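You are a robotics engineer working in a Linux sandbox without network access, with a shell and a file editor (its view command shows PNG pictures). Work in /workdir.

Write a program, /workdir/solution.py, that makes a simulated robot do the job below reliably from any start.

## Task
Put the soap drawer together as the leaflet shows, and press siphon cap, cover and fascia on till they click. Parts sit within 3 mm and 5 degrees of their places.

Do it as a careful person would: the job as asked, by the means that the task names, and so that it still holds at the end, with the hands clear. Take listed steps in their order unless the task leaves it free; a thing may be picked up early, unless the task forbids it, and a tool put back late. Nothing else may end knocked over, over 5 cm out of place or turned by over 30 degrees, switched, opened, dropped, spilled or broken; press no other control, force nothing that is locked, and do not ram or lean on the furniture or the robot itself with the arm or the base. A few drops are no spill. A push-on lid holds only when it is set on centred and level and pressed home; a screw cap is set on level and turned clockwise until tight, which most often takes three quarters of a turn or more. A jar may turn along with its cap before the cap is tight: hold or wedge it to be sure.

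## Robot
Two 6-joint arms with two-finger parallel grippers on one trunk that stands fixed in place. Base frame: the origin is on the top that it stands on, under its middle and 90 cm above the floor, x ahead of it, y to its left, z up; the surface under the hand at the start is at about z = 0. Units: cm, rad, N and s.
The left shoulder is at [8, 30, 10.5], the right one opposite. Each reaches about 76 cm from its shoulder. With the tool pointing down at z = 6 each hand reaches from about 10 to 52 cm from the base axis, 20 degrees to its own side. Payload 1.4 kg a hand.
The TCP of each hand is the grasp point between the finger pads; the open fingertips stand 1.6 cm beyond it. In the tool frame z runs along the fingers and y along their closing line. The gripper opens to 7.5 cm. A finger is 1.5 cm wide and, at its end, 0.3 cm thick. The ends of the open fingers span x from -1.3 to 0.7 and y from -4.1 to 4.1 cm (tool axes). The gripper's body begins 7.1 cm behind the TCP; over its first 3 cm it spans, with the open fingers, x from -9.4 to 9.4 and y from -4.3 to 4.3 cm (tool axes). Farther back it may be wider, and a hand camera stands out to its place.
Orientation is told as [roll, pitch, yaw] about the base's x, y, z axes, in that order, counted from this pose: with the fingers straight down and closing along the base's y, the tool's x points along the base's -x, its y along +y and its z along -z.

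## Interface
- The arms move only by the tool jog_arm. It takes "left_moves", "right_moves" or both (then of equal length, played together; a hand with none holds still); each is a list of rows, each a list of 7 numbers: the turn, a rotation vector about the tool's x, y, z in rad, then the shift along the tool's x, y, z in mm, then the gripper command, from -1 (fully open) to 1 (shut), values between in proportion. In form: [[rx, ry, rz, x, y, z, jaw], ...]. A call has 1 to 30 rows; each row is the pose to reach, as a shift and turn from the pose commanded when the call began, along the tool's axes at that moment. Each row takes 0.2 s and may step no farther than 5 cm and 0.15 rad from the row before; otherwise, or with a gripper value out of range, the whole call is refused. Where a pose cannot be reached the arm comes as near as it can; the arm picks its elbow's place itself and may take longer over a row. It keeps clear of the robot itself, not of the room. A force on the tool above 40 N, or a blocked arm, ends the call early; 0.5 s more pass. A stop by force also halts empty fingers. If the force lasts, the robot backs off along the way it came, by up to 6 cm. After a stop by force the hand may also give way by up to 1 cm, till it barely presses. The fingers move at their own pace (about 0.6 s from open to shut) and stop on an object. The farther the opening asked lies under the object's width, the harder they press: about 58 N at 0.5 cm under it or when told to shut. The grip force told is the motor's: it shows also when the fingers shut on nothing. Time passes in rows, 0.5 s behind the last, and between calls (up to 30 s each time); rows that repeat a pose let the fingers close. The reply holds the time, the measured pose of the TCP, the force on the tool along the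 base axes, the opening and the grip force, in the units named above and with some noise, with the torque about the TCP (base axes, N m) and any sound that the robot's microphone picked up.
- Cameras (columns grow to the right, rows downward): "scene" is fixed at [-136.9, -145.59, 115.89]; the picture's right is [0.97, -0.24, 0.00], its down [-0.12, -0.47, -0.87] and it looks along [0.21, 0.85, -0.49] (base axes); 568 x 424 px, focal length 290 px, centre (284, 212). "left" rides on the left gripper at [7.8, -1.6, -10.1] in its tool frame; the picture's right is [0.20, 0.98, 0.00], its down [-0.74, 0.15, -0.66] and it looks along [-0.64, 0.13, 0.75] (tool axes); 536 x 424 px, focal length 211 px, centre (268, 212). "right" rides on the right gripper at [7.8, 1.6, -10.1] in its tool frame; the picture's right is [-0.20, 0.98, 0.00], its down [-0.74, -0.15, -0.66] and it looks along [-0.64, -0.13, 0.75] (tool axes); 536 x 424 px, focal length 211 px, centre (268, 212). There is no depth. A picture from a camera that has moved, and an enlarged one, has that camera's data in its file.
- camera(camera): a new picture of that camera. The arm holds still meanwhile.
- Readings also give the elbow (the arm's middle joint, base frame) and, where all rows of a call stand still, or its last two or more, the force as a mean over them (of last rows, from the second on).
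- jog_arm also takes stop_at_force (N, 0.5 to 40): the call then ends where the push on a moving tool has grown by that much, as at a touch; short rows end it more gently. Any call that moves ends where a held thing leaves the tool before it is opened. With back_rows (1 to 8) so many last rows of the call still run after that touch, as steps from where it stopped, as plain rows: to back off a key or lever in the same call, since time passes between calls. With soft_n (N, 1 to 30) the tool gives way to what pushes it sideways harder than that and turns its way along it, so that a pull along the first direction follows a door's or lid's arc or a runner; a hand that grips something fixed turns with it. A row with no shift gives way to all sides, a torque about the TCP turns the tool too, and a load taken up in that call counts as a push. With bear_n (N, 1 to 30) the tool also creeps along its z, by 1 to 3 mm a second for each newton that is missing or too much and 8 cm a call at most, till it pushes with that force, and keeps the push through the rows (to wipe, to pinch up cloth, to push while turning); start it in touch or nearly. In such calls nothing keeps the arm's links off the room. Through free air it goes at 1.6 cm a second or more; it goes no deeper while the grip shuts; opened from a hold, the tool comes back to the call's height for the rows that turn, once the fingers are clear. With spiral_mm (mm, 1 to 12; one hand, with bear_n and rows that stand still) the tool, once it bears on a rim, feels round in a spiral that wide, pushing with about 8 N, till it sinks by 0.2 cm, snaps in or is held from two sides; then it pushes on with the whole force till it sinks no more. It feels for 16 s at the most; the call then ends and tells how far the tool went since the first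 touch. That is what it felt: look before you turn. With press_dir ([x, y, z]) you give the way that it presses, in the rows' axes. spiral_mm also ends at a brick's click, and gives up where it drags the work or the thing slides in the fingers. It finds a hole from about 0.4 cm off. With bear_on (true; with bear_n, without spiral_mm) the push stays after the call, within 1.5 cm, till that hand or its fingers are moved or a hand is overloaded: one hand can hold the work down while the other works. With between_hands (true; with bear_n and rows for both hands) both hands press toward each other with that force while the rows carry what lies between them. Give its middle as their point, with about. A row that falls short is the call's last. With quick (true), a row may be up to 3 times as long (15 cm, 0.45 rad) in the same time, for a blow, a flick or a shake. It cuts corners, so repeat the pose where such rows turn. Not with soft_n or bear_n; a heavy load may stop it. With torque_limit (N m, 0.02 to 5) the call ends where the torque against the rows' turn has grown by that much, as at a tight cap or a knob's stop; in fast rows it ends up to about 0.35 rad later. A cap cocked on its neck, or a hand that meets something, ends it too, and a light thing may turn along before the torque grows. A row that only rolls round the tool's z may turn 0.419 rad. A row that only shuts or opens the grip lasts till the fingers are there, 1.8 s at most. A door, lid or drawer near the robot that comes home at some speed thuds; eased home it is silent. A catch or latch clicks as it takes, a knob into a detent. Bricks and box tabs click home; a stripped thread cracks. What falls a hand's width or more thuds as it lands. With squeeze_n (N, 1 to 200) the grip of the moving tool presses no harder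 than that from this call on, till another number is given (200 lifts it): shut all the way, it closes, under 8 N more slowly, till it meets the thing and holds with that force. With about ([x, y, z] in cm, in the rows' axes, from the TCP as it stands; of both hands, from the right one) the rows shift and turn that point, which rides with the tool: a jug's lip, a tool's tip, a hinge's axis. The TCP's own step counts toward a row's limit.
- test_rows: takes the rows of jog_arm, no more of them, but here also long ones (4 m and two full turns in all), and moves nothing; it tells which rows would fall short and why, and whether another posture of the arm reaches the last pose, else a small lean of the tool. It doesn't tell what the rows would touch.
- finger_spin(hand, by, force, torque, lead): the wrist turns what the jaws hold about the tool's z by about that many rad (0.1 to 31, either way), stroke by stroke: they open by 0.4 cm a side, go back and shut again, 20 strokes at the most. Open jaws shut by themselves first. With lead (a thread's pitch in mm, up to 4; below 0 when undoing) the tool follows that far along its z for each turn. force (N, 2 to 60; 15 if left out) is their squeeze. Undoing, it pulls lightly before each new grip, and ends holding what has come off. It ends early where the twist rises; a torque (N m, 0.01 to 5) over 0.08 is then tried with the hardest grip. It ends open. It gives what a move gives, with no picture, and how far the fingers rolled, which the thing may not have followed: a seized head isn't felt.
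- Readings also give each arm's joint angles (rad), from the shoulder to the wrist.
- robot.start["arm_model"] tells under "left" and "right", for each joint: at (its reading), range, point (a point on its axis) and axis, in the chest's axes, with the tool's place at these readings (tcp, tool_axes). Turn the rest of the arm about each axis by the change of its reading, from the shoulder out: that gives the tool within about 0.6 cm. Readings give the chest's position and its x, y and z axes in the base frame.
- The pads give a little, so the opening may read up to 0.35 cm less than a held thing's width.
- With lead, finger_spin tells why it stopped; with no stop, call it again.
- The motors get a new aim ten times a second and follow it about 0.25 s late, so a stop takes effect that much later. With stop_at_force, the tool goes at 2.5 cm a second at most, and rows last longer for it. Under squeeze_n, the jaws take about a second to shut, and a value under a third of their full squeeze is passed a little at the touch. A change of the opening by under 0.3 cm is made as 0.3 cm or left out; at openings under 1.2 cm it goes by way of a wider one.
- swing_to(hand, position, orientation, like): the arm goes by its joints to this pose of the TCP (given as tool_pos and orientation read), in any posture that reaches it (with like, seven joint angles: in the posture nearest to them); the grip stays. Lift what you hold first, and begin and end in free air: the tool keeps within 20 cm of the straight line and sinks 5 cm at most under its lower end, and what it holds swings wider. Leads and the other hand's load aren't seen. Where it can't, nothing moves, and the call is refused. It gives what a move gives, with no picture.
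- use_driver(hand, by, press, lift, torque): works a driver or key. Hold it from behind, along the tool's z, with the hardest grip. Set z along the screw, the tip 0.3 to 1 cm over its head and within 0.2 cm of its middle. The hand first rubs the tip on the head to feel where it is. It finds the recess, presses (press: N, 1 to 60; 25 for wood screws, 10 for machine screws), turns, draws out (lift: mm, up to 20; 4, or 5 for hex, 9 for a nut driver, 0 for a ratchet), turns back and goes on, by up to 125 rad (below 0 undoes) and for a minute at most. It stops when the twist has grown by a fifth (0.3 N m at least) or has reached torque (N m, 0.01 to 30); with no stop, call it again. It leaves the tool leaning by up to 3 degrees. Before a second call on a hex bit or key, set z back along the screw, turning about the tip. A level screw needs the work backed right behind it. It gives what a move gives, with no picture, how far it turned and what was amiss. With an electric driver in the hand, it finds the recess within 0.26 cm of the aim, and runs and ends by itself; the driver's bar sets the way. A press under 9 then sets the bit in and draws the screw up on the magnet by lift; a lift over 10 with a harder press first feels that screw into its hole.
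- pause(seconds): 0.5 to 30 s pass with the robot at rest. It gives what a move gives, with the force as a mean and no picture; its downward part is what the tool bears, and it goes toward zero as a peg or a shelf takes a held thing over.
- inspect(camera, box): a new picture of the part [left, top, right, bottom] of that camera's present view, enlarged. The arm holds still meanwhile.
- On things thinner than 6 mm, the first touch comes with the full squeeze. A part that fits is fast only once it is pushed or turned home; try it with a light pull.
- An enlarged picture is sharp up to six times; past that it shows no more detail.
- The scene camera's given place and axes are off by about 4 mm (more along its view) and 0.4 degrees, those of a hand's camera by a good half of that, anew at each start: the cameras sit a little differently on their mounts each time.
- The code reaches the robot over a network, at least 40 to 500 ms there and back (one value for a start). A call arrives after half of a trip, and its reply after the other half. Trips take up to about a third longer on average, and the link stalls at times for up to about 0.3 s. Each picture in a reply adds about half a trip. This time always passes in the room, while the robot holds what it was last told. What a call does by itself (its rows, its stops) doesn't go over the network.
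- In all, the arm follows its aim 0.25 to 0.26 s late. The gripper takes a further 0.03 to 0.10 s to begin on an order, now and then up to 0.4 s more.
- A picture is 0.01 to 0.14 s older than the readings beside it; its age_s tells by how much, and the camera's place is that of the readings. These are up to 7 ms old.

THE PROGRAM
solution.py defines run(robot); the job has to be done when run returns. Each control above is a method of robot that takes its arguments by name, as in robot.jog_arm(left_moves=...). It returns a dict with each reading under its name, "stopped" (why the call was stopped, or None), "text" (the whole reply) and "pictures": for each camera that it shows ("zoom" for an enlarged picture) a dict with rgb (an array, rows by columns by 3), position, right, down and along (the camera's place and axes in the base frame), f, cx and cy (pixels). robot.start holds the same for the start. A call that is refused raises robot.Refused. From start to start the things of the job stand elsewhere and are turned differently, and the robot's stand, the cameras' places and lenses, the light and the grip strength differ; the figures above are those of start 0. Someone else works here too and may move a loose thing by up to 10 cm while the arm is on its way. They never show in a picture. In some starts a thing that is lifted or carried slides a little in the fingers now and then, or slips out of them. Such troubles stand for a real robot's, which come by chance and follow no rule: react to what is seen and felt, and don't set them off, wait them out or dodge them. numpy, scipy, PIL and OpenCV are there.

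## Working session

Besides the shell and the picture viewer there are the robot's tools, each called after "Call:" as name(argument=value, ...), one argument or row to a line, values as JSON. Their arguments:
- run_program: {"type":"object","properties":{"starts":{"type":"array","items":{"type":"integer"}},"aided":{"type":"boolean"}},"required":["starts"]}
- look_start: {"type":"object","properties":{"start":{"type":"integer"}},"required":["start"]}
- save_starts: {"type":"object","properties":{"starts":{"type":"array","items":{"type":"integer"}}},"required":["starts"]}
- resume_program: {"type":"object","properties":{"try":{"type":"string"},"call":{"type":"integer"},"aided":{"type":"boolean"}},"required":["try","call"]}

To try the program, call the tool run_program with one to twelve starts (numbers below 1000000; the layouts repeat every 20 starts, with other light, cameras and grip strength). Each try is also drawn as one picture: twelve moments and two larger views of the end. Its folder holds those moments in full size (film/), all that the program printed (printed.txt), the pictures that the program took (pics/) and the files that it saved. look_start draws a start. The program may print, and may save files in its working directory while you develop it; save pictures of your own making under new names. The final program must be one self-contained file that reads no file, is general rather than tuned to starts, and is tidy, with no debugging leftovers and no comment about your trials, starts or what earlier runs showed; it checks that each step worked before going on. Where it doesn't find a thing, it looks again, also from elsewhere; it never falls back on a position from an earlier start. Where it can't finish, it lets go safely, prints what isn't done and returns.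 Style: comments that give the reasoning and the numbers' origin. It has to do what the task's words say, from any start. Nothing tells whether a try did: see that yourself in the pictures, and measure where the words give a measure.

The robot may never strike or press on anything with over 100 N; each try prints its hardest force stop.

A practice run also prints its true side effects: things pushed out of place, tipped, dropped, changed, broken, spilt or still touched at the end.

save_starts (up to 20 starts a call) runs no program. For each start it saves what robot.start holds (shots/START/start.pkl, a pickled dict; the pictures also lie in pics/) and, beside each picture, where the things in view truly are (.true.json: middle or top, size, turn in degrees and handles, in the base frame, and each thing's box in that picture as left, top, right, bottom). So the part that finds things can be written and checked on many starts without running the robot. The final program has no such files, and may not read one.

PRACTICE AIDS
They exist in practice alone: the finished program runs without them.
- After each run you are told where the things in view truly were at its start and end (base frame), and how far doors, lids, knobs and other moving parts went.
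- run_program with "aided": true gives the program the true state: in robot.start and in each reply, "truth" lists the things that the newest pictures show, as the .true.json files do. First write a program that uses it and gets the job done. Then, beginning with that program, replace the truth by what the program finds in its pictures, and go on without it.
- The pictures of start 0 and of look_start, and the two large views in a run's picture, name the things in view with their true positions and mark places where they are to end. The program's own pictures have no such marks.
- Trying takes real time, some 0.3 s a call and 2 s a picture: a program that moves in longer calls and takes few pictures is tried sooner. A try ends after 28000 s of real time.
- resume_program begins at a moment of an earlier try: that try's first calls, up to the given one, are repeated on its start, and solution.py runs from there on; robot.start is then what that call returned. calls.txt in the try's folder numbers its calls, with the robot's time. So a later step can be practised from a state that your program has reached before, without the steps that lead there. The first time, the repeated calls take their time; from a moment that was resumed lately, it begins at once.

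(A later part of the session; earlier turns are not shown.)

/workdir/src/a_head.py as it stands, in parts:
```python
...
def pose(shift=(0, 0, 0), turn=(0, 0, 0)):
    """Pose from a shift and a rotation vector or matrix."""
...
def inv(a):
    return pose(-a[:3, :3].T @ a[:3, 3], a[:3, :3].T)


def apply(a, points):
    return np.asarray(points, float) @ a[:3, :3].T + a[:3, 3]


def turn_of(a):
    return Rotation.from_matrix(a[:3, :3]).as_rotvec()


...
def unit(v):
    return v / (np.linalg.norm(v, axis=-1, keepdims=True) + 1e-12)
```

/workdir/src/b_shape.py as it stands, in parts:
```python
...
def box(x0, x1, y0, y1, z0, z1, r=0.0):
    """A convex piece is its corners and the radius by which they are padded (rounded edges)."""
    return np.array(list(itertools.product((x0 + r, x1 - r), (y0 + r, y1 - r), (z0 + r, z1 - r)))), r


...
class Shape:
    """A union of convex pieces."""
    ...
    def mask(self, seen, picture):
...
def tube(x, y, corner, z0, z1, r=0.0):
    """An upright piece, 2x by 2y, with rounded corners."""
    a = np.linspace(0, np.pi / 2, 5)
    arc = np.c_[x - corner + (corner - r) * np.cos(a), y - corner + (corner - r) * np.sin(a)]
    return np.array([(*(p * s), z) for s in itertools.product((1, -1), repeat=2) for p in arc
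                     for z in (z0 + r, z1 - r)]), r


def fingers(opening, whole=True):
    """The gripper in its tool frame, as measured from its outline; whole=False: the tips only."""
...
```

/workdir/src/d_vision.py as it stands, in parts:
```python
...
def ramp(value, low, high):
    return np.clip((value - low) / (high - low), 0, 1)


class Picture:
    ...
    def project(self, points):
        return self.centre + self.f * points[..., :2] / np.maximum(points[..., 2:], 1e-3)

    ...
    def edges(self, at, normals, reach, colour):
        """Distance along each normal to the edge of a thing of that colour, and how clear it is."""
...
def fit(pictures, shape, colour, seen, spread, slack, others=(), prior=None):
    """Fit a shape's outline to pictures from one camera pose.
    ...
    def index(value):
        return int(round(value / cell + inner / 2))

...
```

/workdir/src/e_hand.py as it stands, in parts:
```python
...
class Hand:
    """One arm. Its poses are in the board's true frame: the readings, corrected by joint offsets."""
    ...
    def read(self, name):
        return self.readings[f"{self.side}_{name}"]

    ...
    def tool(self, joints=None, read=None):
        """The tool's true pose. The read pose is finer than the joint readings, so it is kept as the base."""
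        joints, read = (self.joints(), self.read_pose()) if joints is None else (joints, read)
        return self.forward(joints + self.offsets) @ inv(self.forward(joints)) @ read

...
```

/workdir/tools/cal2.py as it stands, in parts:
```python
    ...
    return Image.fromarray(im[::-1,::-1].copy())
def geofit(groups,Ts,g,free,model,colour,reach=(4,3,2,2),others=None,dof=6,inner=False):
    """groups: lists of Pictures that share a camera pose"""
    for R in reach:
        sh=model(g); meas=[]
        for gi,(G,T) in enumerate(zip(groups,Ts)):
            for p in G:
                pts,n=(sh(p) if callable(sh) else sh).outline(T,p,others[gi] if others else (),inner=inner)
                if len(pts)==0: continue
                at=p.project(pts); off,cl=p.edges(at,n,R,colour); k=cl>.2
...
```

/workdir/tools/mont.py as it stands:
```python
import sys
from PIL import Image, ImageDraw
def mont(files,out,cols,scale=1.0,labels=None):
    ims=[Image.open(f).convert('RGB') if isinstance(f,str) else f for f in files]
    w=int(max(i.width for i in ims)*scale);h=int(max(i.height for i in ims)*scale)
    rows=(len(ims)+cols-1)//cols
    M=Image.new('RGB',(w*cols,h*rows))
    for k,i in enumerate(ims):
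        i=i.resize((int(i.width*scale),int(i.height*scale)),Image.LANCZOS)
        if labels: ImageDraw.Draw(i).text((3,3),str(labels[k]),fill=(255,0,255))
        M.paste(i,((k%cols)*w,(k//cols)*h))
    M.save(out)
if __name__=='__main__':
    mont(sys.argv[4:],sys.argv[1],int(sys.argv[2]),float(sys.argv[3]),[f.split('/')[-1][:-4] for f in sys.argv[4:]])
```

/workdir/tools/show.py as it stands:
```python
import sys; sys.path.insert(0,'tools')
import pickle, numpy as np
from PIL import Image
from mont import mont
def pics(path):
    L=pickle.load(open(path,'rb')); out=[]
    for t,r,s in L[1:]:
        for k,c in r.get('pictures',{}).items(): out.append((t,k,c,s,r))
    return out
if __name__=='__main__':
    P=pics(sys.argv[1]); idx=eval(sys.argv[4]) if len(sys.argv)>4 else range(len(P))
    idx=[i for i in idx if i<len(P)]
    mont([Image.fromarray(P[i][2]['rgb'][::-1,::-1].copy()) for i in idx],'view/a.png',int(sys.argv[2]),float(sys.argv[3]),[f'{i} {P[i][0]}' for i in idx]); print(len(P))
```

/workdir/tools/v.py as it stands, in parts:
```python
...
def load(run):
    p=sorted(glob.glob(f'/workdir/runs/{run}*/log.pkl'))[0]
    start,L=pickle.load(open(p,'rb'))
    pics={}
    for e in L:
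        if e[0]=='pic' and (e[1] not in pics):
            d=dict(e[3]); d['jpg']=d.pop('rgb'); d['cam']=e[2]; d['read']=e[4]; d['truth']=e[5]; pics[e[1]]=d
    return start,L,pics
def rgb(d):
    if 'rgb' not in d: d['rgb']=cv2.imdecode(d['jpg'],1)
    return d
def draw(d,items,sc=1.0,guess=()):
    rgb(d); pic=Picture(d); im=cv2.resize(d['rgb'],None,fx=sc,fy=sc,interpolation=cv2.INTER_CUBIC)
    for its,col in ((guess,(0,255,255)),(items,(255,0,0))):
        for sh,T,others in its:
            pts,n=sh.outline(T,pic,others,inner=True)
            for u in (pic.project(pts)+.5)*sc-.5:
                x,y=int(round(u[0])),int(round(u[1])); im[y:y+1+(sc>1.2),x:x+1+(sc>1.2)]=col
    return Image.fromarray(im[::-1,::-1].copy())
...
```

View /workdir/view/a.png

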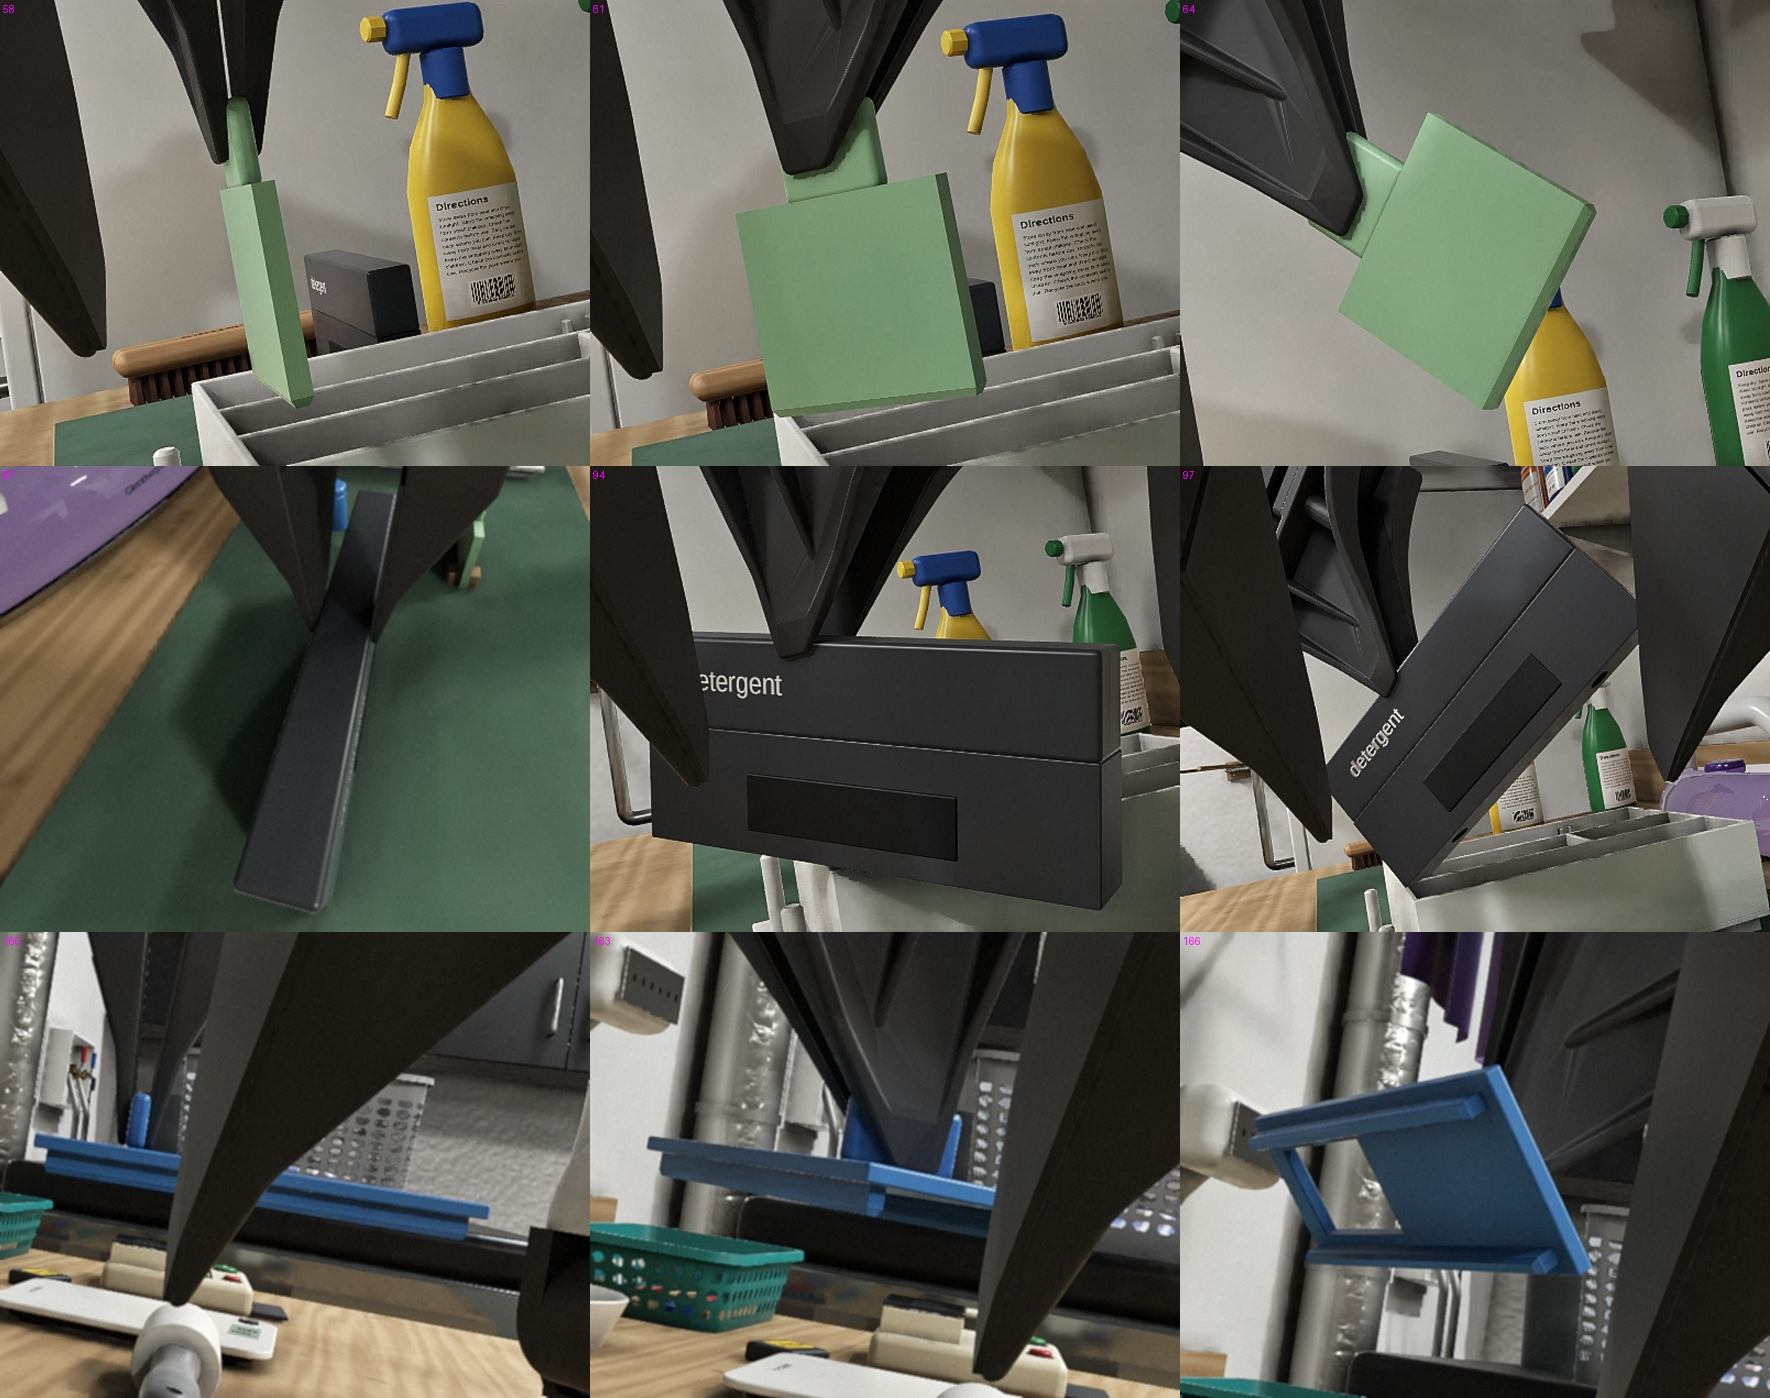

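```bash
cd /workdir && cat > /tmp/t.py <<'E'
import sys; sys.path.insert(0,'tools')
from v import *
start,L,pics=load('010')
seen=set()
for i in (3,58,94,127,160,163):
    for t in pics[i]['truth']:
        if t['name'] in ('soap drawer tub','siphon cap','softener cover','liquid gate','bleach insert','drawer fascia'): print(i,{k:v for k,v in t.items()})
for e in L:
    if e[0]=='call' and e[1] in (53,84,86): print(e[4]['text'])
E
python3 /tmp/t.py | cut -c1-330; grep offsets runs/010_start7/dbg.txt; cat tools/partcal.py
```

```text
3 {'name': 'soap drawer tub', 'centre': [34.3, 16.0, 4.1], 'size': [15.0, 22.4, 6.4], 'yaw': -90.0, 'tilt': 0, 'foot_top_z': [0.9, 7.3]}
3 {'name': 'liquid gate', 'centre': [30.5, 36.0, 4.3], 'size': [5.4, 0.5, 6.8], 'yaw': -90.0, 'tilt': 0, 'foot_top_z': [0.9, 7.7]}
3 {'name': 'bleach insert', 'centre': [36.5, -15.0, 4.2], 'size': [4.0, 7.0, 6.6], 'yaw': -90.0, 'tilt': 0, 'foot_top_z': [0.9, 7.5]}
3 {'name': 'siphon cap', 'centre': [40.5, 33.0, 2.9], 'size': [1.7, 1.7, 3.9], 'yaw': -90.0, 'tilt': 0, 'foot_top_z': [0.9, 4.8]}
3 {'name': 'softener cover', 'centre': [34.5, -22.5, 2.2], 'size': [4.6, 12.0, 2.6], 'yaw': -90.0, 'tilt': 0, 'foot_top_z': [0.9, 3.5]}
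3 {'name': 'drawer fascia', 'centre': [36.5, 47.5, 4.6], 'size': [17.0, 2.2, 7.4], 'yaw': -90.0, 'tilt': 0, 'foot_top_z': [0.9, 8.3]}
58 {'name': 'soap drawer tub', 'centre': [34.3, 16.0, 4.1], 'size': [15.0, 22.4, 6.4], 'yaw': -90.0, 'tilt': 0, 'foot_top_z': [0.9, 7.3]}
58 {'name': 'liquid gate', 'centre': [26.3, 8.5, 12.4], 'size': [5.4, 0.5, 6.8], 'yaw': -90.0, 'tilt': 2, 'foot_top_z': [9.0, 15.9]}
58 {'name': 'bleach insert', 'centre': [36.5, -15.0, 4.2], 'size': [4.0, 7.0, 6.6], 'yaw': -90.0, 'tilt': 0, 'foot_top_z': [0.9, 7.5]}
58 {'name': 'siphon cap', 'centre': [40.5, 33.0, 2.9], 'size': [1.7, 1.7, 3.9], 'yaw': -90.0, 'tilt': 0, 'foot_top_z': [0.9, 4.8]}
58 {'name': 'softener cover', 'centre': [34.5, -22.5, 2.2], 'size': [4.6, 12.0, 2.6], 'yaw': -90.0, 'tilt': 0, 'foot_top_z': [0.9, 3.5]}
58 {'name': 'drawer fascia', 'centre': [36.5, 47.5, 4.6], 'size': [17.0, 2.2, 7.4], 'yaw': -90.0, 'tilt': 0, 'foot_top_z': [0.9, 8.3]}
94 {'name': 'soap drawer tub', 'centre': [34.3, 16.0, 4.1], 'size': [15.0, 22.4, 6.4], 'yaw': -90.0, 'tilt': 0, 'foot_top_z': [0.9, 7.3]}
94 {'name': 'liquid gate', 'centre': [30.2, 35.9, 4.3], 'size': [5.4, 0.5, 6.8], 'yaw': -90.0, 'tilt': 6, 'foot_top_z': [0.9, 7.7]}
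94 {'name': 'bleach insert', 'centre': [36.5, -15.0, 4.2], 'size': [4.0, 7.0, 6.6], 'yaw': -90.0, 'tilt': 0, 'foot_top_z': [0.9, 7.5]}
94 {'name': 'siphon cap', 'centre': [40.5, 33.0, 2.9], 'size': [1.7, 1.7, 3.9], 'yaw': -90.0, 'tilt': 0, 'foot_top_z': [0.9, 4.8]}
94 {'name': 'softener cover', 'centre': [34.5, -22.5, 2.2], 'size': [4.6, 12.0, 2.6], 'yaw': -90.0, 'tilt': 0, 'foot_top_z': [0.9, 3.5]}
94 {'name': 'drawer fascia', 'centre': [27.1, 7.8, 11.1], 'size': [17.0, 2.2, 7.4], 'yaw': -43.0, 'tilt': 10, 'foot_top_z': [6.0, 16.2]}
127 {'name': 'soap drawer tub', 'centre': [34.3, 16.0, 4.1], 'size': [15.0, 22.4, 6.4], 'yaw': -90.0, 'tilt': 0, 'foot_top_z': [0.9, 7.3]}
127 {'name': 'liquid gate', 'centre': [30.2, 35.9, 4.3], 'size': [5.4, 0.5, 6.8], 'yaw': -90.0, 'tilt': 6, 'foot_top_z': [0.9, 7.7]}
127 {'name': 'bleach insert', 'centre': [26.4, -9.1, 13.4], 'size': [4.0, 7.0, 6.6], 'yaw': -81.0, 'tilt': 2, 'foot_top_z': [10.0, 16.8]}
127 {'name': 'siphon cap', 'centre': [40.5, 33.0, 2.9], 'size': [1.7, 1.7, 3.9], 'yaw': -90.0, 'tilt': 0, 'foot_top_z': [0.9, 4.8]}
127 {'name': 'softener cover', 'centre': [34.5, -22.5, 2.2], 'size': [4.6, 12.0, 2.6], 'yaw': -90.0, 'tilt': 0, 'foot_top_z': [0.9, 3.5]}
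127 {'name': 'drawer fascia', 'centre': [37.5, 46.9, 4.6], 'size': [17.0, 2.2, 7.4], 'yaw': -90.0, 'tilt': 0, 'foot_top_z': [0.9, 8.3]}
160 {'name': 'soap drawer tub', 'centre': [34.3, 16.0, 4.1], 'size': [15.0, 22.4, 6.4], 'yaw': -90.0, 'tilt': 0, 'foot_top_z': [0.9, 7.3]}
160 {'name': 'liquid gate', 'centre': [30.2, 35.9, 4.3], 'size': [5.4, 0.5, 6.8], 'yaw': -90.0, 'tilt': 7, 'foot_top_z': [0.9, 7.7]}
160 {'name': 'bleach insert', 'centre': [32.1, -11.5, 4.2], 'size': [4.0, 7.0, 6.6], 'yaw': -90.0, 'tilt': 0, 'foot_top_z': [0.9, 7.5]}
160 {'name': 'siphon cap', 'centre': [40.5, 33.0, 2.9], 'size': [1.7, 1.7, 3.9], 'yaw': -90.0, 'tilt': 0, 'foot_top_z': [0.9, 4.8]}
160 {'name': 'softener cover', 'centre': [23.1, -9.9, 14.9], 'size': [4.6, 12.0, 2.6], 'yaw': -81.0, 'tilt': 0, 'foot_top_z': [13.6, 16.2]}
160 {'name': 'drawer fascia', 'centre': [37.5, 46.9, 4.6], 'size': [17.0, 2.2, 7.4], 'yaw': -90.0, 'tilt': 0, 'foot_top_z': [0.9, 8.3]}
163 {'name': 'soap drawer tub', 'centre': [34.3, 16.0, 4.1], 'size': [15.0, 22.4, 6.4], 'yaw': -90.0, 'tilt': 0, 'foot_top_z': [0.9, 7.3]}
163 {'name': 'liquid gate', 'centre': [30.2, 35.9, 4.3], 'size': [5.4, 0.5, 6.8], 'yaw': -90.0, 'tilt': 7, 'foot_top_z': [0.9, 7.7]}
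163 {'name': 'bleach insert', 'centre': [32.1, -11.5, 4.2], 'size': [4.0, 7.0, 6.6], 'yaw': -90.0, 'tilt': 0, 'foot_top_z': [0.9, 7.5]}
163 {'name': 'siphon cap', 'centre': [40.5, 33.0, 2.9], 'size': [1.7, 1.7, 3.9], 'yaw': -90.0, 'tilt': 0, 'foot_top_z': [0.9, 4.8]}
163 {'name': 'softener cover', 'centre': [28.9, -11.4, 14.9], 'size': [4.6, 12.0, 2.6], 'yaw': 42.0, 'tilt': 2, 'foot_top_z': [13.5, 16.3]}
163 {'name': 'drawer fascia', 'centre': [37.5, 46.9, 4.6], 'size': [17.0, 2.2, 7.4], 'yaw': -90.0, 'tilt': 0, 'foot_top_z': [0.9, 8.3]}
time_s: 64.6
left_tool_pos: [30.09, 36.7, 9.54]
left_orientation: [-0.035, 0.028, -1.513]
left_contact_force: [0.2, -0.2, -1.0]
left_wrist_torque: [-0.02, -0.06, -0.01]
left_opening: 0.4
left_finger_force: 56.0
left_joint angles: [-0.077, -0.066, 0.0, 2.012, 1.229, 1.599, -1.588]
left_elbow: [6.3, 30.01, 36.8]
right_tool_pos: [25.55, -29.8, 15.6]
right_orientation: [0.008, 0.016, 0.042]
right_contact_force: [-0.3, 0.1, 0.0]
right_wrist_torque: [-0.02, 0.01, -0.04]
right_opening: 7.5
right_finger_force: 0.0
right_joint angles: [0.009, -0.103, 0.0, 1.803, 1.459, 1.564, -0.031]
right_elbow: [5.3, -29.99, 36.8]
left joints allow a turn about the tool's z of: [0.349, -3.84]
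chest position: [0.0, 0.0, 10.51]
chest axes: [[1.0, 0.0, 0.0], [0.0, 1.0, 0.0], [0.0, 0.0, 1.0]]
time_s: 118.6
left_tool_pos: [36.24, 47.65, 7.63]
left_orientation: [-0.012, 0.009, -1.519]
left_contact_force: [1.4, 0.6, 0.4]
left_mean force: [1.26, 0.6, 0.2]
left_wrist_torque: [-0.06, -0.01, -0.02]
left_opening: 2.16
left_finger_force: 56.0
left_joint angles: [-0.403, 0.253, 0.0, 1.735, 1.162, 1.583, -1.922]
left_elbow: [13.91, 33.41, 36.11]
right_tool_pos: [25.9, -29.96, 15.6]
right_orientation: [0.011, 0.002, 0.033]
right_contact_force: [-0.6, -0.2, -1.3]
right_mean force: [-0.33, -0.14, -0.49]
right_wrist_torque: [0.02, -0.07, -0.01]
right_opening: 7.5
right_finger_force: 0.1
right_joint angles: [0.0, -0.103, 0.0, 1.801, 1.447, 1.56, -0.033]
right_elbow: [5.31, -30.01, 36.82]
left joints allow a turn about the tool's z of: [0.0, -4.189]
chest position: [0.0, 0.0, 10.51]
chest axes: [[1.0, 0.0, 0.0], [0.0, 1.0, 0.0], [0.0, 0.0, 1.0]]
time_s: 120.2
left_tool_pos: [36.16, 47.61, 9.13]
left_orientation: [-0.021, 0.005, -1.518]
left_contact_force: [0.7, 0.3, -1.4]
left_wrist_torque: [0.06, -0.01, 0.0]
left_opening: 2.11
left_finger_force: 56.5
left_joint angles: [-0.405, 0.25, 0.0, 1.679, 1.23, 1.583, -1.922]
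left_elbow: [13.81, 33.29, 36.11]
right_tool_pos: [25.9, -29.96, 15.6]
right_orientation: [0.011, 0.002, 0.033]
right_contact_force: [0.3, -0.4, -0.4]
right_wrist_torque: [0.03, -0.01, -0.01]
right_opening: 7.5
right_finger_force: 0.0
right_joint angles: [0.0, -0.103, 0.0, 1.801, 1.447, 1.56, -0.033]
right_elbow: [5.31, -30.01, 36.82]
left joints allow a turn about the tool's z of: [0.0, -4.189]
chest position: [0.0, 0.0, 10.51]
chest axes: [[1.0, 0.0, 0.0], [0.0, 1.0, 0.0], [0.0, 0.0, 1.0]]
[13] left offsets [ 0.   -0.35  0.26 -2.35 -1.35 -3.46] mount [-0.14 -0.01  0.28] tub [35.07 16.1   0.9   0.    0.    0.  ]
[26] right offsets [-0.   -0.01  0.21 -0.43  0.64  2.32] mount [ 0.04 -0.19  0.26] tub [34.33 16.09  0.9   0.    0.    0.01]
from cal2 import *
P=pics('runs/004_start4/log.pkl')
MOD=dict(
 cap=(dict(r=.85,h=3.9,c=.17,ch=.17,cb=.03),lambda g:Shape([drum(0,0,[(g['r']-g['cb'],0),(g['r'],g['cb']),(g['r'],g['h']-g['ch']),(g['r']-g['c'],g['h'])])]),'blue',(40.5,33),[[21,22],[18,20],[16,17]],['r','c','cb']),
 gate=(dict(t=.25,w=2.7,h=5.0,tw=1.2,H=6.8,r=.15,tt=.25),lambda g:Shape([box(-g['t'],g['t'],-g['w'],g['w'],0,g['h']),box(-g['tt'],g['tt'],-g['tw'],g['tw'],g['h']-.2,g['H'],g['r'])]),'mint',(30.5,36),[[16,17],[18,19]],['t','h','tw','H','tt']),
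 fascia=(dict(t=1.1,w=8.5,h=7.4,r=.1),lambda g:Shape([box(-g['t'],g['t'],-g['w'],g['w'],0,g['h'],g['r'])]),'black',(36.5,47.5),[[23,24],[25,26]],['t','h']),
 cover=(dict(l=6.,w=2.3,z0=.8,z1=1.1,a=-5.,b=-.8,ww=1.3,tx=3.3,tt=.25,tw=1.4,H=2.6),lambda g:Shape([box(-g['l'],g['a'],-g['w'],g['w'],g['z0'],g['z1']),box(g['b'],g['l'],-g['w'],g['w'],g['z0'],g['z1']),
    box(-g['l'],g['l'],g['ww'],g['w'],g['z0'],g['z1']),box(-g['l'],g['l'],-g['w'],-g['ww'],g['z0'],g['z1']),box(g['tx']-g['tt'],g['tx']+g['tt'],-g['tw'],g['tw'],g['z1']-.2,g['H'],.15)]),'blue',(34.5,-22.5),[[27,28,29],[30,31],[33,34,35]],['w','z0','a','b','ww']),
 insert=(dict(l=3.5,w=2.,c=.4,h=4.6,tt=.15,tw=1.2,H=6.6),lambda g:Shape([tube(g['l'],g['w'],g['c'],0,g['h'],.1),box(-g['tt'],g['tt'],-g['tw'],g['tw'],g['h']-.2,g['H'],.1)]),'yellow',(36.5,-15),[[27,29,28],[30,32]],['w','c','h','tt','tw','H']))
def grab(pic,Tc,sh,colour,xy,others):
    m=(pic.cue(colour)>.5)&~others[0][0].mask(others[0][1],pic)
    n,lab,stats,cen=cv2.connectedComponentsWithStats(m.astype(np.uint8))
    want=pic.project(apply(inv(Tc),[*xy,.9+sh.middle[2]])); best=None
    for k in range(1,n):
        if stats[k,4]<100 or np.linalg.norm(cen[k]-want)>70: continue
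        d=Tc[:3,:3]@pic.ray(cen[k]); p=Tc[:3,3]+d*(.9+sh.middle[2]-Tc[2,3])/d[2]; W=pose((p[0],p[1],.9))
        T,s,c=fit([pic],sh,colour,inv(Tc)@W,[3,3,2,.06,.06,.1],1.0,others)
        if best is None or c>best[2]: best=(T,s,c)
    return best
if __name__=='__main__':
  ims=[];OUT={}
  for name,(g,model,colour,xy,groups,free) in MOD.items():
    Ts=[];Gs=[];Os=[]
    for G in groups:
        c=P[G[0]][2];h=P[G[0]][1]; Tc=camT(c); M=inv(toolT(P[G[0]][3],h))@Tc
        if h=='left': Tc=pose(Tc[:3,3]+[-.3,-.3,-.6],cv2.Rodrigues(-np.radians([1.5,4.3,2.3]))[0]@Tc[:3,:3])
        oth=[(fingers(7.7),inv(M))]
        ps=[Picture(P[i][2]) for i in G]
        T,s,n=grab(ps[0],Tc,model(g),colour,xy,oth); T,s2,n2=fit(ps,model(g),colour,T,[3,3,3,.06,.06,.1],.3,oth)
        W=camT(c)@T; print(name,G,round(s,2),n,round(s2,2),n2,W[:3,3],np.degrees(turn_of(W)))
        Ts.append(T);Gs.append(ps);Os.append(oth)
    g,Ts=geofit(Gs,Ts,g,free,model,colour,reach=(8,6,4,3,2,2),others=Os)
    for G,T in zip(groups,Ts):
        W=camT(P[G[0]][2])@T; print('   ',W[:3,3],np.degrees(turn_of(W)))
        ims.append(draw(P[G[1]][2],[(model(g),T)],1))
    OUT[name]=(g,groups,Ts)
  pickle.dump(OUT,open('tools/parts.pkl','wb'))
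  mont(ims,'view/a.png',3)
```

```bash
cd /workdir && cat > tools/partcal2.py <<'E'
import sys; sys.path.insert(0,'tools')
from v import *
exec(open('src/e_hand.py').read())
from scipy.spatial import cKDTree
s=open('tools/cal2.py').read(); exec(s[s.index('def geofit'):])
start,L,pics=load('010')
class R: pass
R.start=start
rd=dict(start); H={s:Hand(R,s,rd) for s in('left','right')}
H['left'].offsets=np.radians([0,-.35,.26,-2.35,-1.35,-3.46]); H['left'].mount[:3,3]+=[-.14,-.01,.28]
H['right'].offsets=np.radians([0,-.01,.21,-.43,.64,2.32]); H['right'].mount[:3,3]+=[.04,-.19,.26]
def eye(i):
    rd.update(pics[i]['read']); return H[pics[i]['cam']].eye()
def grips(i):
    rd.update(pics[i]['read']); e=inv(eye(i))
    return [(fingers(h.read('opening')+.15),e@h.tool()) for h in H.values()]
def lastfit(i,name): return [e for e in L if e[0]=='fit' and i in e[1] and e[2]==name][-1][9][0]
def guess(i,name,ref):
    # ref: picture where the holding hand saw it
    h=H[pics[ref]['cam']]; held=h.mount@lastfit(ref,name); e=eye(i); return inv(e)@h.tool()@held
def gate(g): return Shape([(np.array([(sx*(g['t']-c*g['cx']),sy*(g['w']-c*g['cy']),z) for sx in(1,-1) for sy in (1,-1) for z,c in((0,1),(g['cz'],0),(g['h'],0))]),0.),box(-g['tt'],g['tt'],-g['tw'],g['tw'],g['h']-.2,g['H'],.15)])
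def cover(g): return Shape([box(-g['l'],g['a'],-g['w'],g['w'],g['z0'],g['z1']),box(g['b'],g['l'],-g['w'],g['w'],g['z0'],g['z1']),
    box(-g['l'],g['l'],g['ww'],g['w'],g['z0'],g['z1']),box(-g['l'],g['l'],-g['w'],-g['ww'],g['z0'],g['z1']),box(g['tx']-g['tt'],g['tx']+g['tt'],-g['tw'],g['tw'],g['z1']-.2,g['H'],.15)]+
    [(np.array([(x,s*y,z) for x in (g['r0']+c*g['cx'],g['r1']-c*g['cx']) for y in (g['ri'],g['ro']-c*g['cy'])]) ,0.) for s in () ]+
    [(np.array([(x,s*y,z) for z,c in((g['zb'],1),(g['zb']+g['cz'],0),(g['z0']+.1,0)) for x in (g['r0']+c*g['cx'],g['r1']-c*g['cx']) for y in (g['ri'],g['ro']-c*g['cy'])]),0.) for s in (1,-1)])
def insert(g): return Shape([tube(g['l'],g['w'],g['c'],0,g['h'],g['r']),box(-g['tt'],g['tt'],-g['tw'],g['tw'],g['h']-.2,g['H'],.1)])
MOD={'liquid gate':(dict(t=.25,w=2.7,h=4.8,tw=1.3,H=6.8,tt=.25,cx=.12,cy=.12,cz=.2),gate,'mint',54,[58,61,64],[54,67],['t','h','tw','H','tt','cx','cy','cz']),
 'softener cover':(dict(l=6.,w=2.3,z0=.6,z1=.9,a=-5.,b=-.6,ww=1.3,tx=3.35,tt=.25,tw=1.4,H=2.6,r0=-5.55,r1=5.55,ri=1.5,ro=1.9,zb=0,cz=.2,cx=.1,cy=.1),cover,'blue',156,[160,163,166],[144,150,169],['w','z0','z1','a','b','ww','r0','r1','ro','tx','tw','H','cx','cy']),
 'bleach insert':(dict(l=3.5,w=2.,c=.45,h=4.6,tt=.17,tw=1.3,H=6.6,r=.1),insert,'yellow',123,[127,130,133],[111,113,115,136],['w','c','h','tt','tw','H','r'])}
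if __name__=='__main__':
  ims=[]
  for name,(g,model,colour,ref,oth,own,free) in MOD.items():
    if len(sys.argv)>1 and sys.argv[1] not in name: continue
    Ts=[];Gs=[];Os=[]
    for i in oth+own:
        p=Picture(rgb(pics[i])); T=guess(i,name,ref) if i in oth else lastfit(i,name); o=grips(i)
        if i in oth:
            best=max((fit([p],model(g),colour,pose((a,b,0))@T,[1,1,1,.04,.04,.04],.6,o[1:] if pics[i]['cam']=='right' else o[:1]) for a in(-.7,0,.7) for b in (-.7,0,.7)),key=lambda f:f[2])
            d=best[0]@inv(T); T=best[0]; print(i,best[1:])
            k=0 if pics[i]['cam']=='right' else 1
            o[k]=(o[k][0],d@o[k][1])
        Ts.append(T);Gs.append([p]);Os.append(o)
    g,Ts=geofit(Gs,Ts,g,free,model,colour,reach=(8,6,4,3,2,2),others=Os)
    for i,T,o in zip(oth+own,Ts,Os):
        W=eye(i)@T; print('   ',i,W[:3,3],np.degrees(turn_of(W)))
        ims.append(draw(pics[i],[(model(g),T,o)],1))
  mont(ims,'view/a.png',4,.8)
E
python3 tools/partcal2.py
```

```text
58 (np.float64(0.013348845588337346), 96)
61 (np.float64(0.0), 0)
64 (np.float64(0.06319139182677867), 16)
med 0.079 316 {'t': '0.275~0.013', 'h': '4.475~0.337', 'tw': '1.114~0.084', 'H': '6.571~0.558', 'tt': '0.249~0.016', 'cx': '-0.010~0.014', 'cy': '-0.002~0.075', 'cz': '-1.431~0.377'}
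    58 [26.354  9.785  9.84 ] [10.575 -2.8   -4.378]
    61 [27.88   8.474  8.489] [ 0.117 -0.614 46.849]
    64 [30.079  5.601 15.033] [-51.261 -17.099  44.332]
    54 [31.351 35.93   3.127] [-3.797 -2.001 -0.264]
    67 [31.595 35.94   3.721] [-3.876 -2.764 -0.507]
160 (np.float64(0.5069208646445422), 233)
163 (np.float64(0.28591503725818057), 124)
166 (np.float64(0.5562076597329711), 267)
med 0.104 1949 {'w': '2.281~0.002', 'z0': '0.504~0.004', 'z1': '0.858~0.003', 'a': '-5.020~0.008', 'b': '-0.574~0.007', 'ww': '1.310~0.004', 'r0': '-5.164~0.042', 'r1': '5.477~0.012', 'ro': '2.010~0.009', 'tx': '3.401~0.010', 'tw': '1.240~0.023', 'H': '2.575~0.044', 'cx': '0.022~0.042', 'cy': '0.060~0.007'}
    160 [23.126 -6.388 13.726] [-1.087 -0.031 11.291]
    163 [29.189 -8.758 13.677] [ -1.276  -2.46  131.069]
    166 [ 31.238 -10.565  17.301] [-24.256 -57.665 122.27 ]
    144 [ 34.481 -22.358   0.802] [-0.451  0.061  0.938]
    150 [ 34.53  -22.298   0.841] [-0.116  0.258  0.879]
    169 [ 34.725 -22.311   3.242] [-0.467 -0.238  1.129]
127 (np.float64(0.5715258205481143), 135)
130 (np.float64(0.32992935523381994), 66)
133 (np.float64(0.3562023733935443), 95)
med 0.141 1104 {'w': '1.967~0.005', 'c': '0.357~0.015', 'h': '4.488~0.026', 'tt': '0.172~0.005', 'tw': '1.370~0.018', 'H': '6.503~0.034', 'r': '0.028~0.009'}
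    127 [26.993 -9.875 10.366] [-7.333  0.007  5.768]
    130 [ 27.518 -10.498  10.25 ] [ -0.507   1.156 133.228]
    133 [30.907 -8.592 15.007] [-25.447 -55.873 119.381]
    111 [ 32.289 -11.531   0.278] [ 1.199  1.702 -3.49 ]
    113 [ 32.429 -11.465   0.585] [-1.504  0.183 -3.067]
    115 [ 32.471 -11.573   0.582] [-2.734  0.004 -2.84 ]
    136 [ 32.233 -11.339   3.171] [-2.774  0.3    0.371]
```

View /workdir/view/a.png

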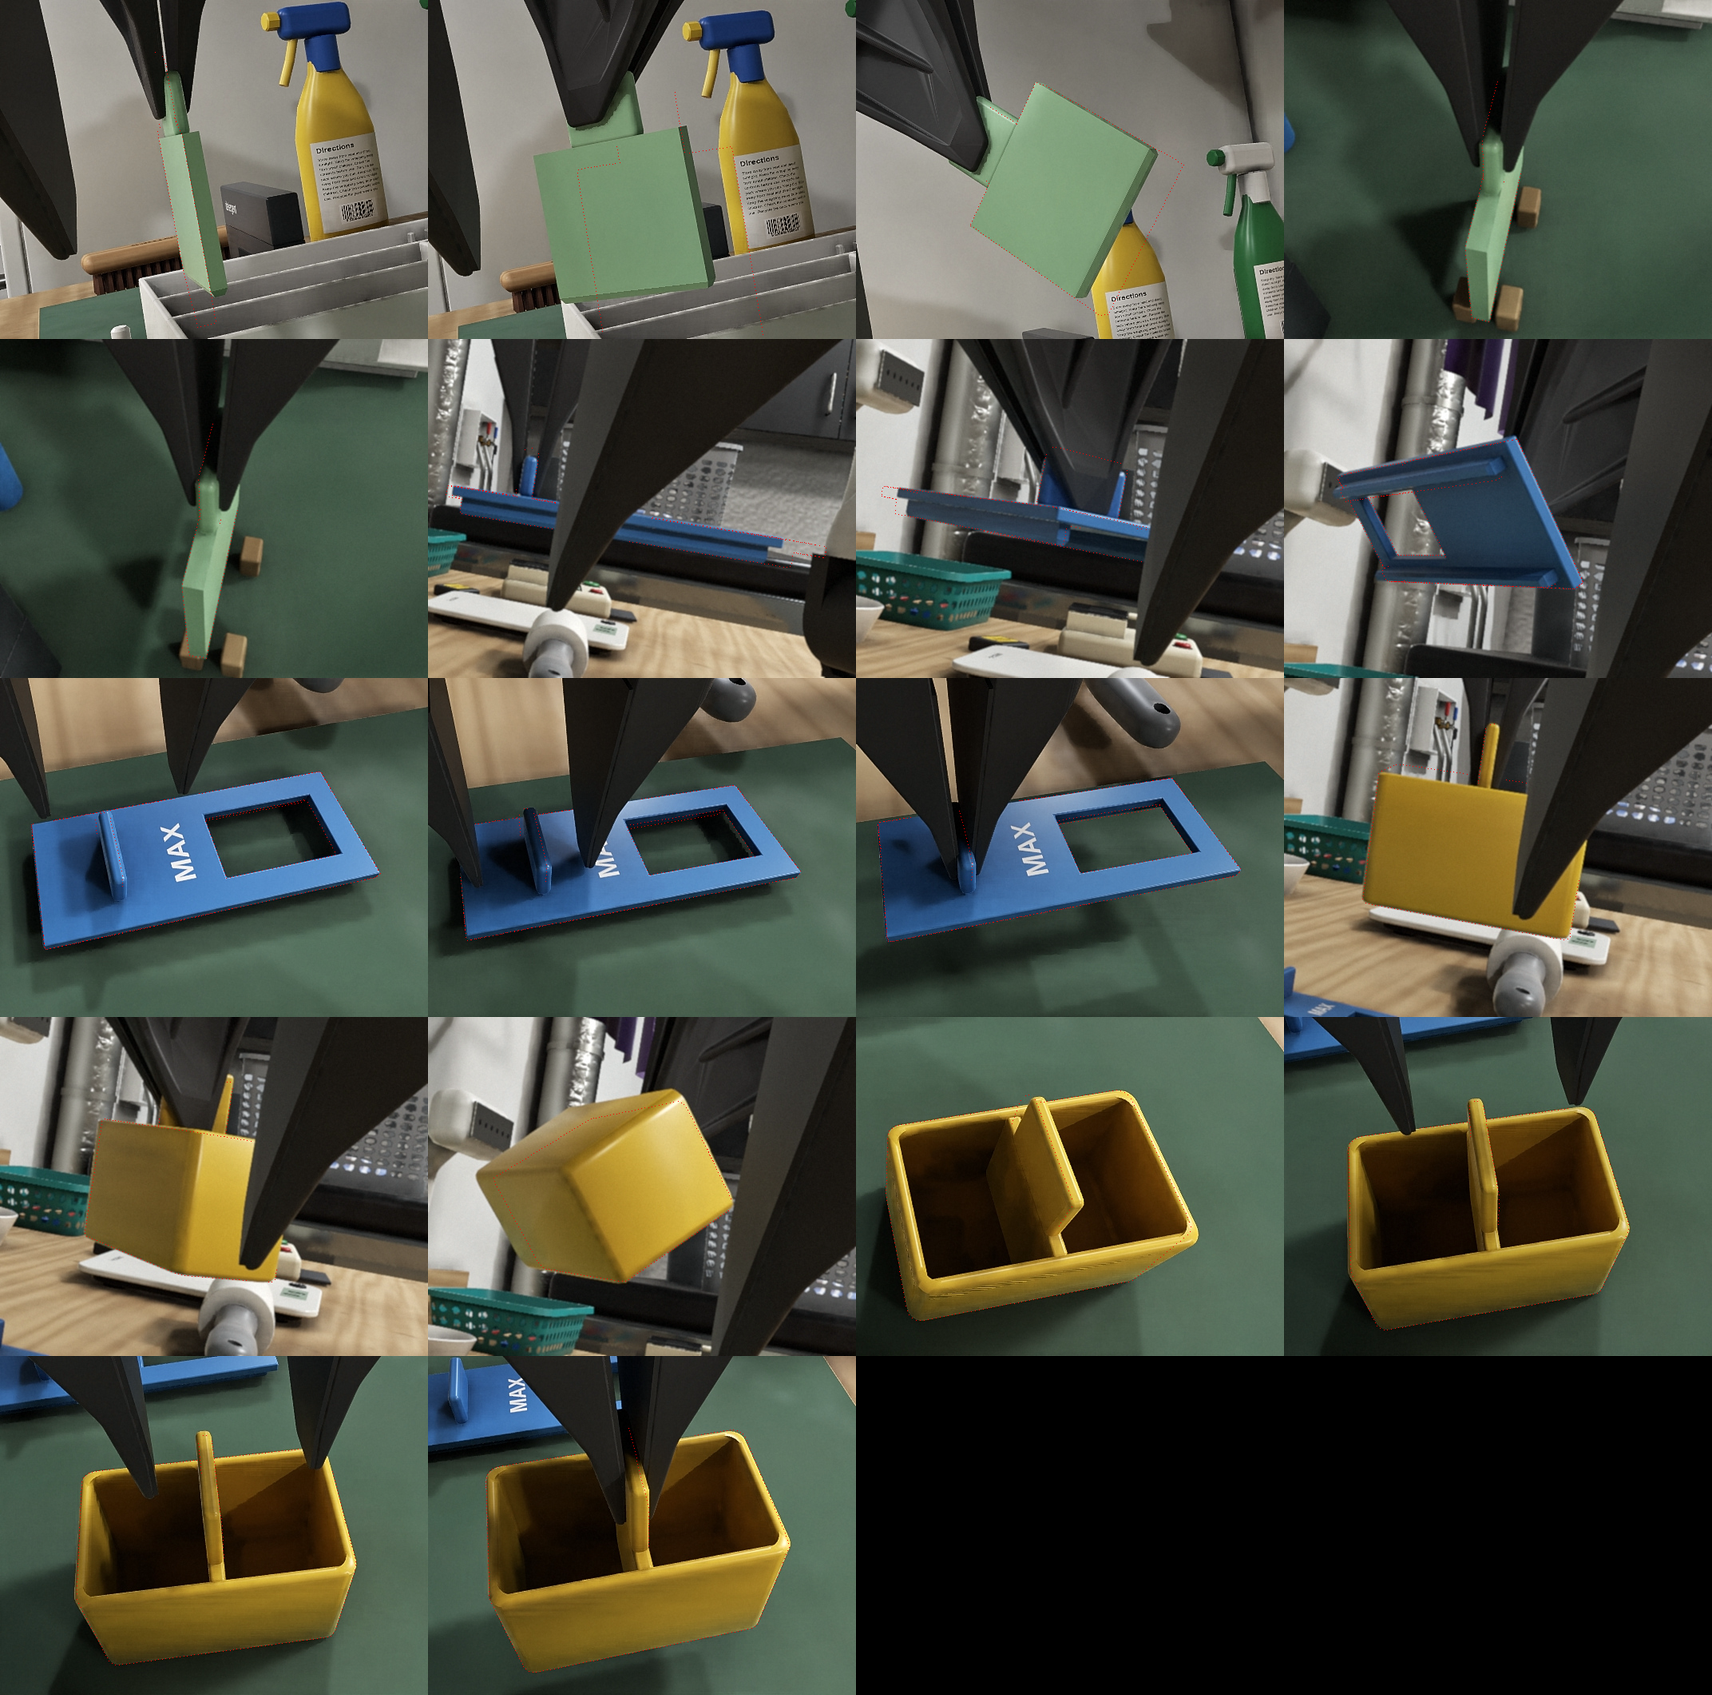

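```bash
cd /workdir && cat > tools/partcal3.py <<'E'
import sys; sys.argv=sys.argv[:]; sys.path.insert(0,'tools')
from partcal2 import *
def contour(i,colour,T,sh):
    p=Picture(rgb(pics[i])); r,g,b=np.log(p.rgb+8).transpose(2,0,1)
    if colour=='mint':
        cue=ramp(np.minimum(g-r,g-b),.04,.14)*ramp(g,4.55,4.85); p.cues['mint']=cue.astype(np.float32)
    m=np.uint8(p.cue(colour)>.5)
    m=cv2.morphologyEx(m,cv2.MORPH_OPEN,np.ones((3,3)))
    n,lab,st,_=cv2.connectedComponentsWithStats(m); mm=sh.mask(T,p)
    keep=[k for k in range(1,n) if st[k,4]>150 and mm[lab==k].mean()>.3]
    m=np.uint8(np.isin(lab,keep)); cs,_=cv2.findContours(m,cv2.RETR_EXTERNAL,cv2.CHAIN_APPROX_NONE)
    at=np.concatenate([c[::3,0] for c in cs]).astype(float)
    filled=np.zeros_like(m); cv2.drawContours(filled,cs,-1,1,-1)
    gy,gx=np.gradient(cv2.GaussianBlur(filled.astype(np.float32),(0,0),2)); ii=at[:,1].astype(int),at[:,0].astype(int)
    nn=-unit(np.c_[gx[ii],gy[ii]]); off,cl=p.edges(at,nn,3,colour); at=at+off[:,None]*nn
    out=np.clip((at+5*nn).round().astype(int),0,p.size-1); c=p.rgb[out[:,1],out[:,0]]
    dark=(c.max(1)<75)&(c[:,1]-(c[:,0]+c[:,2])/2<6)
    return p,at[(cl>.3)&~dark]
def sdist(sh,T,p,at):
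    best=np.full(len(at),1e3)
    for v,r in sh.pieces:
        V=apply(T,v); u=p.project(V); h=cv2.convexHull(u.astype(np.float32),returnPoints=False)[:,0]
        a=u[h]; b=np.roll(a,-1,0); e=b-a; d=at[:,None]-a; t=np.clip((d*e).sum(2)/((e*e).sum(1)+1e-9),0,1)
        w=d-t[...,None]*e; D=np.linalg.norm(w,axis=2); k=D.argmin(1); cr=e[:,0]*d[...,1]-e[:,1]*d[...,0]
        inside=(cr>=-1e-6).all(1)|(cr<=1e-6).all(1)
        Vn=V[h][k]; n=unit(w[np.arange(len(at)),k]); q=(n*Vn[:,:2]).sum(1)/Vn[:,2]
        best=np.minimum(best,np.where(inside,-1,1)*D.min(1)-r*p.f/Vn[:,2]*np.sqrt(1+q*q))
    return best
class P:  # light Shape
    def __init__(s,pieces): s.pieces=pieces
import partcal2
def insert(g):
    lo=tube(g['l']-g['dl'],g['w']-g['dw'],g['c'],0,.5,g['rb'])[0]; hi=tube(g['l'],g['w'],g['c'],g['h']-.5,g['h'],g['rb'])[0]
    return partcal2.Shape([(np.r_[lo[lo[:,2]<.25],hi[hi[:,2]>g['h']-.25]],g['rb']),box(-g['tt'],g['tt'],-g['tw'],g['tw'],g['h']-.2,g['H'],.1)])
MOD['bleach insert']=(dict(l=3.5,w=2.,c=.45,h=4.8,tt=.17,tw=1.4,H=6.6,rb=.12,dl=.02,dw=.02),insert,'yellow',123,[127,130,133],[111,113,115,136],['w','c','h','tt','tw','H','rb','dl','dw'])
MOD['liquid gate'][-1][:]=['t','h','tw','H','cx','cy','cz']
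MOD['softener cover'][-1][:]=['w','z0','z1','r0','r1','ro','tx','tw','H','cx','cy','zb']
MOD['softener cover'][0].update(z0=.5,z1=.85)
if __name__=='__main__':
  ims=[]; SH=partcal2.Shape
  for name,(g,model,colour,ref,oth,own,free) in MOD.items():
    if len(sys.argv)>1 and sys.argv[1] not in name: continue
    ids=oth+own; T0=[guess(i,name,ref) if i in oth else lastfit(i,name) for i in ids]
    C=[contour(i,colour,T,model(g)) for i,T in zip(ids,T0)]; partcal2.Shape=P
    g0=np.array([g[a] for a in free])
    def poses(x): return [T@pose(d[:3],d[3:]) for T,d in zip(T0,x[len(free):].reshape(-1,6))]
    x=np.r_[g0,np.zeros(6*len(ids))]
    for sc,sg in((20,.002),(4,.02),(1,.3),(.5,.3)):
        def res(x):
            sh=model({**g,**dict(zip(free,x))})
            return np.r_[np.concatenate([sdist(sh,T,*c) for T,c in zip(poses(x),C)]),(x[:len(free)]-g0)/sg*.3,(x[len(free):].reshape(-1,6)/[1,1,1,.05,.05,.05]).ravel()*.3]
        r=least_squares(res,x,loss='cauchy',f_scale=sc,x_scale='jac',max_nfev=25); x=r.x
    sd=np.sqrt(np.diag(np.linalg.inv(r.jac.T@r.jac)))*.5
    g.update(zip(free,x)); print(name,np.median(np.abs(r.fun)),{a:f'{g[a]:.3f}~{sd[k]:.3f}' for k,a in enumerate(free)}); partcal2.Shape=SH
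    for i,T,c in zip(ids,poses(x),C):
        W=eye(i)@T; print('   ',i,W[:3,3],np.degrees(turn_of(W)),np.percentile(np.abs(sdist(model(g),T,*c)),[50,80]))
        ims.append(draw(pics[i],[(model(g),T,())],1))
  mont(ims,'view/a.png',4,.8)
E
time python3 tools/partcal3.py
```

```text
liquid gate 0.14631507714145187 {'t': '0.260~0.005', 'h': '4.652~0.024', 'tw': '1.276~0.005', 'H': '6.009~0.036', 'cx': '0.026~0.005', 'cy': '-0.006~0.006', 'cz': '1.835~0.309'}
    58 [26.144  4.802  9.182] [ -2.634  -2.203 -13.457] [0.192 7.591]
    61 [26.533  8.073  9.03 ] [-2.799 -0.843 41.659] [0.169 2.123]
    64 [30.25   5.253 14.774] [-48.163 -21.176  44.531] [0.14  3.382]
    54 [31.15  36.596  4.071] [-1.754 -1.613 -0.117] [0.114 1.01 ]
    67 [31.374 36.615  4.717] [-2.017 -2.381 -0.347] [0.114 0.444]
softener cover 0.9961296839811761 {'w': '2.367~0.008', 'z0': '0.668~0.302', 'z1': '0.718~0.302', 'r0': '-5.432~0.059', 'r1': '5.727~0.096', 'ro': '1.496~0.058', 'tx': '4.093~0.020', 'tw': '0.967~0.085', 'H': '3.236~0.315', 'cx': '-0.105~0.082', 'cy': '0.068~0.084', 'zb': '0.065~0.303'}
    160 [23.158 -5.851 14.167] [-14.163   3.156 -26.787] [0.235 6.478]
    163 [ 29.889 -25.827  14.35 ] [-1.029 -2.958 81.933] [2.203 4.667]
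    166 [ 31.608 -12.843  17.676] [-23.331 -65.691 120.145] [1.774 6.235]
    144 [ 34.481 -22.333   0.874] [0.903 0.858 0.528] [0.117 0.265]
    150 [ 35.754 -22.106   1.325] [  7.913  13.047 -11.879] [3.636 9.806]
    169 [ 35.341 -22.357   2.943] [ 2.339 17.88  -7.898] [1.502 7.389]
bleach insert 1.197355532469805 {'w': '1.972~0.007', 'c': '0.333~0.017', 'h': '4.683~0.052', 'tt': '0.164~0.017', 'tw': '1.435~0.055', 'H': '6.800~0.150', 'rb': '0.159~0.024', 'dl': '0.122~0.020', 'dw': '0.024~0.027'}
    127 [ 27.153 -10.527   9.86 ] [  6.832   2.109 -13.483] [0.683 2.114]
    130 [ 27.949 -11.64   10.097] [ -5.849  -3.124 157.825] [ 4.67  19.545]
    133 [31.13  -9.973 14.833] [-25.235 -51.128 118.509] [1.286 3.457]
    111 [ 32.268 -11.62    0.154] [-1.906  1.435 -4.605] [ 2.415 16.461]
    113 [ 32.464 -11.57    0.337] [-2.666 -0.054 -4.174] [0.815 1.793]
    115 [ 32.429 -11.651   0.355] [-3.352  0.861 -4.399] [1.101 2.594]
    136 [ 32.284 -11.351   2.925] [-2.223 -0.615  0.165] [1.17  2.812]
real	0m45.679s
user	1m0.892s
sys	0m0.171s
```

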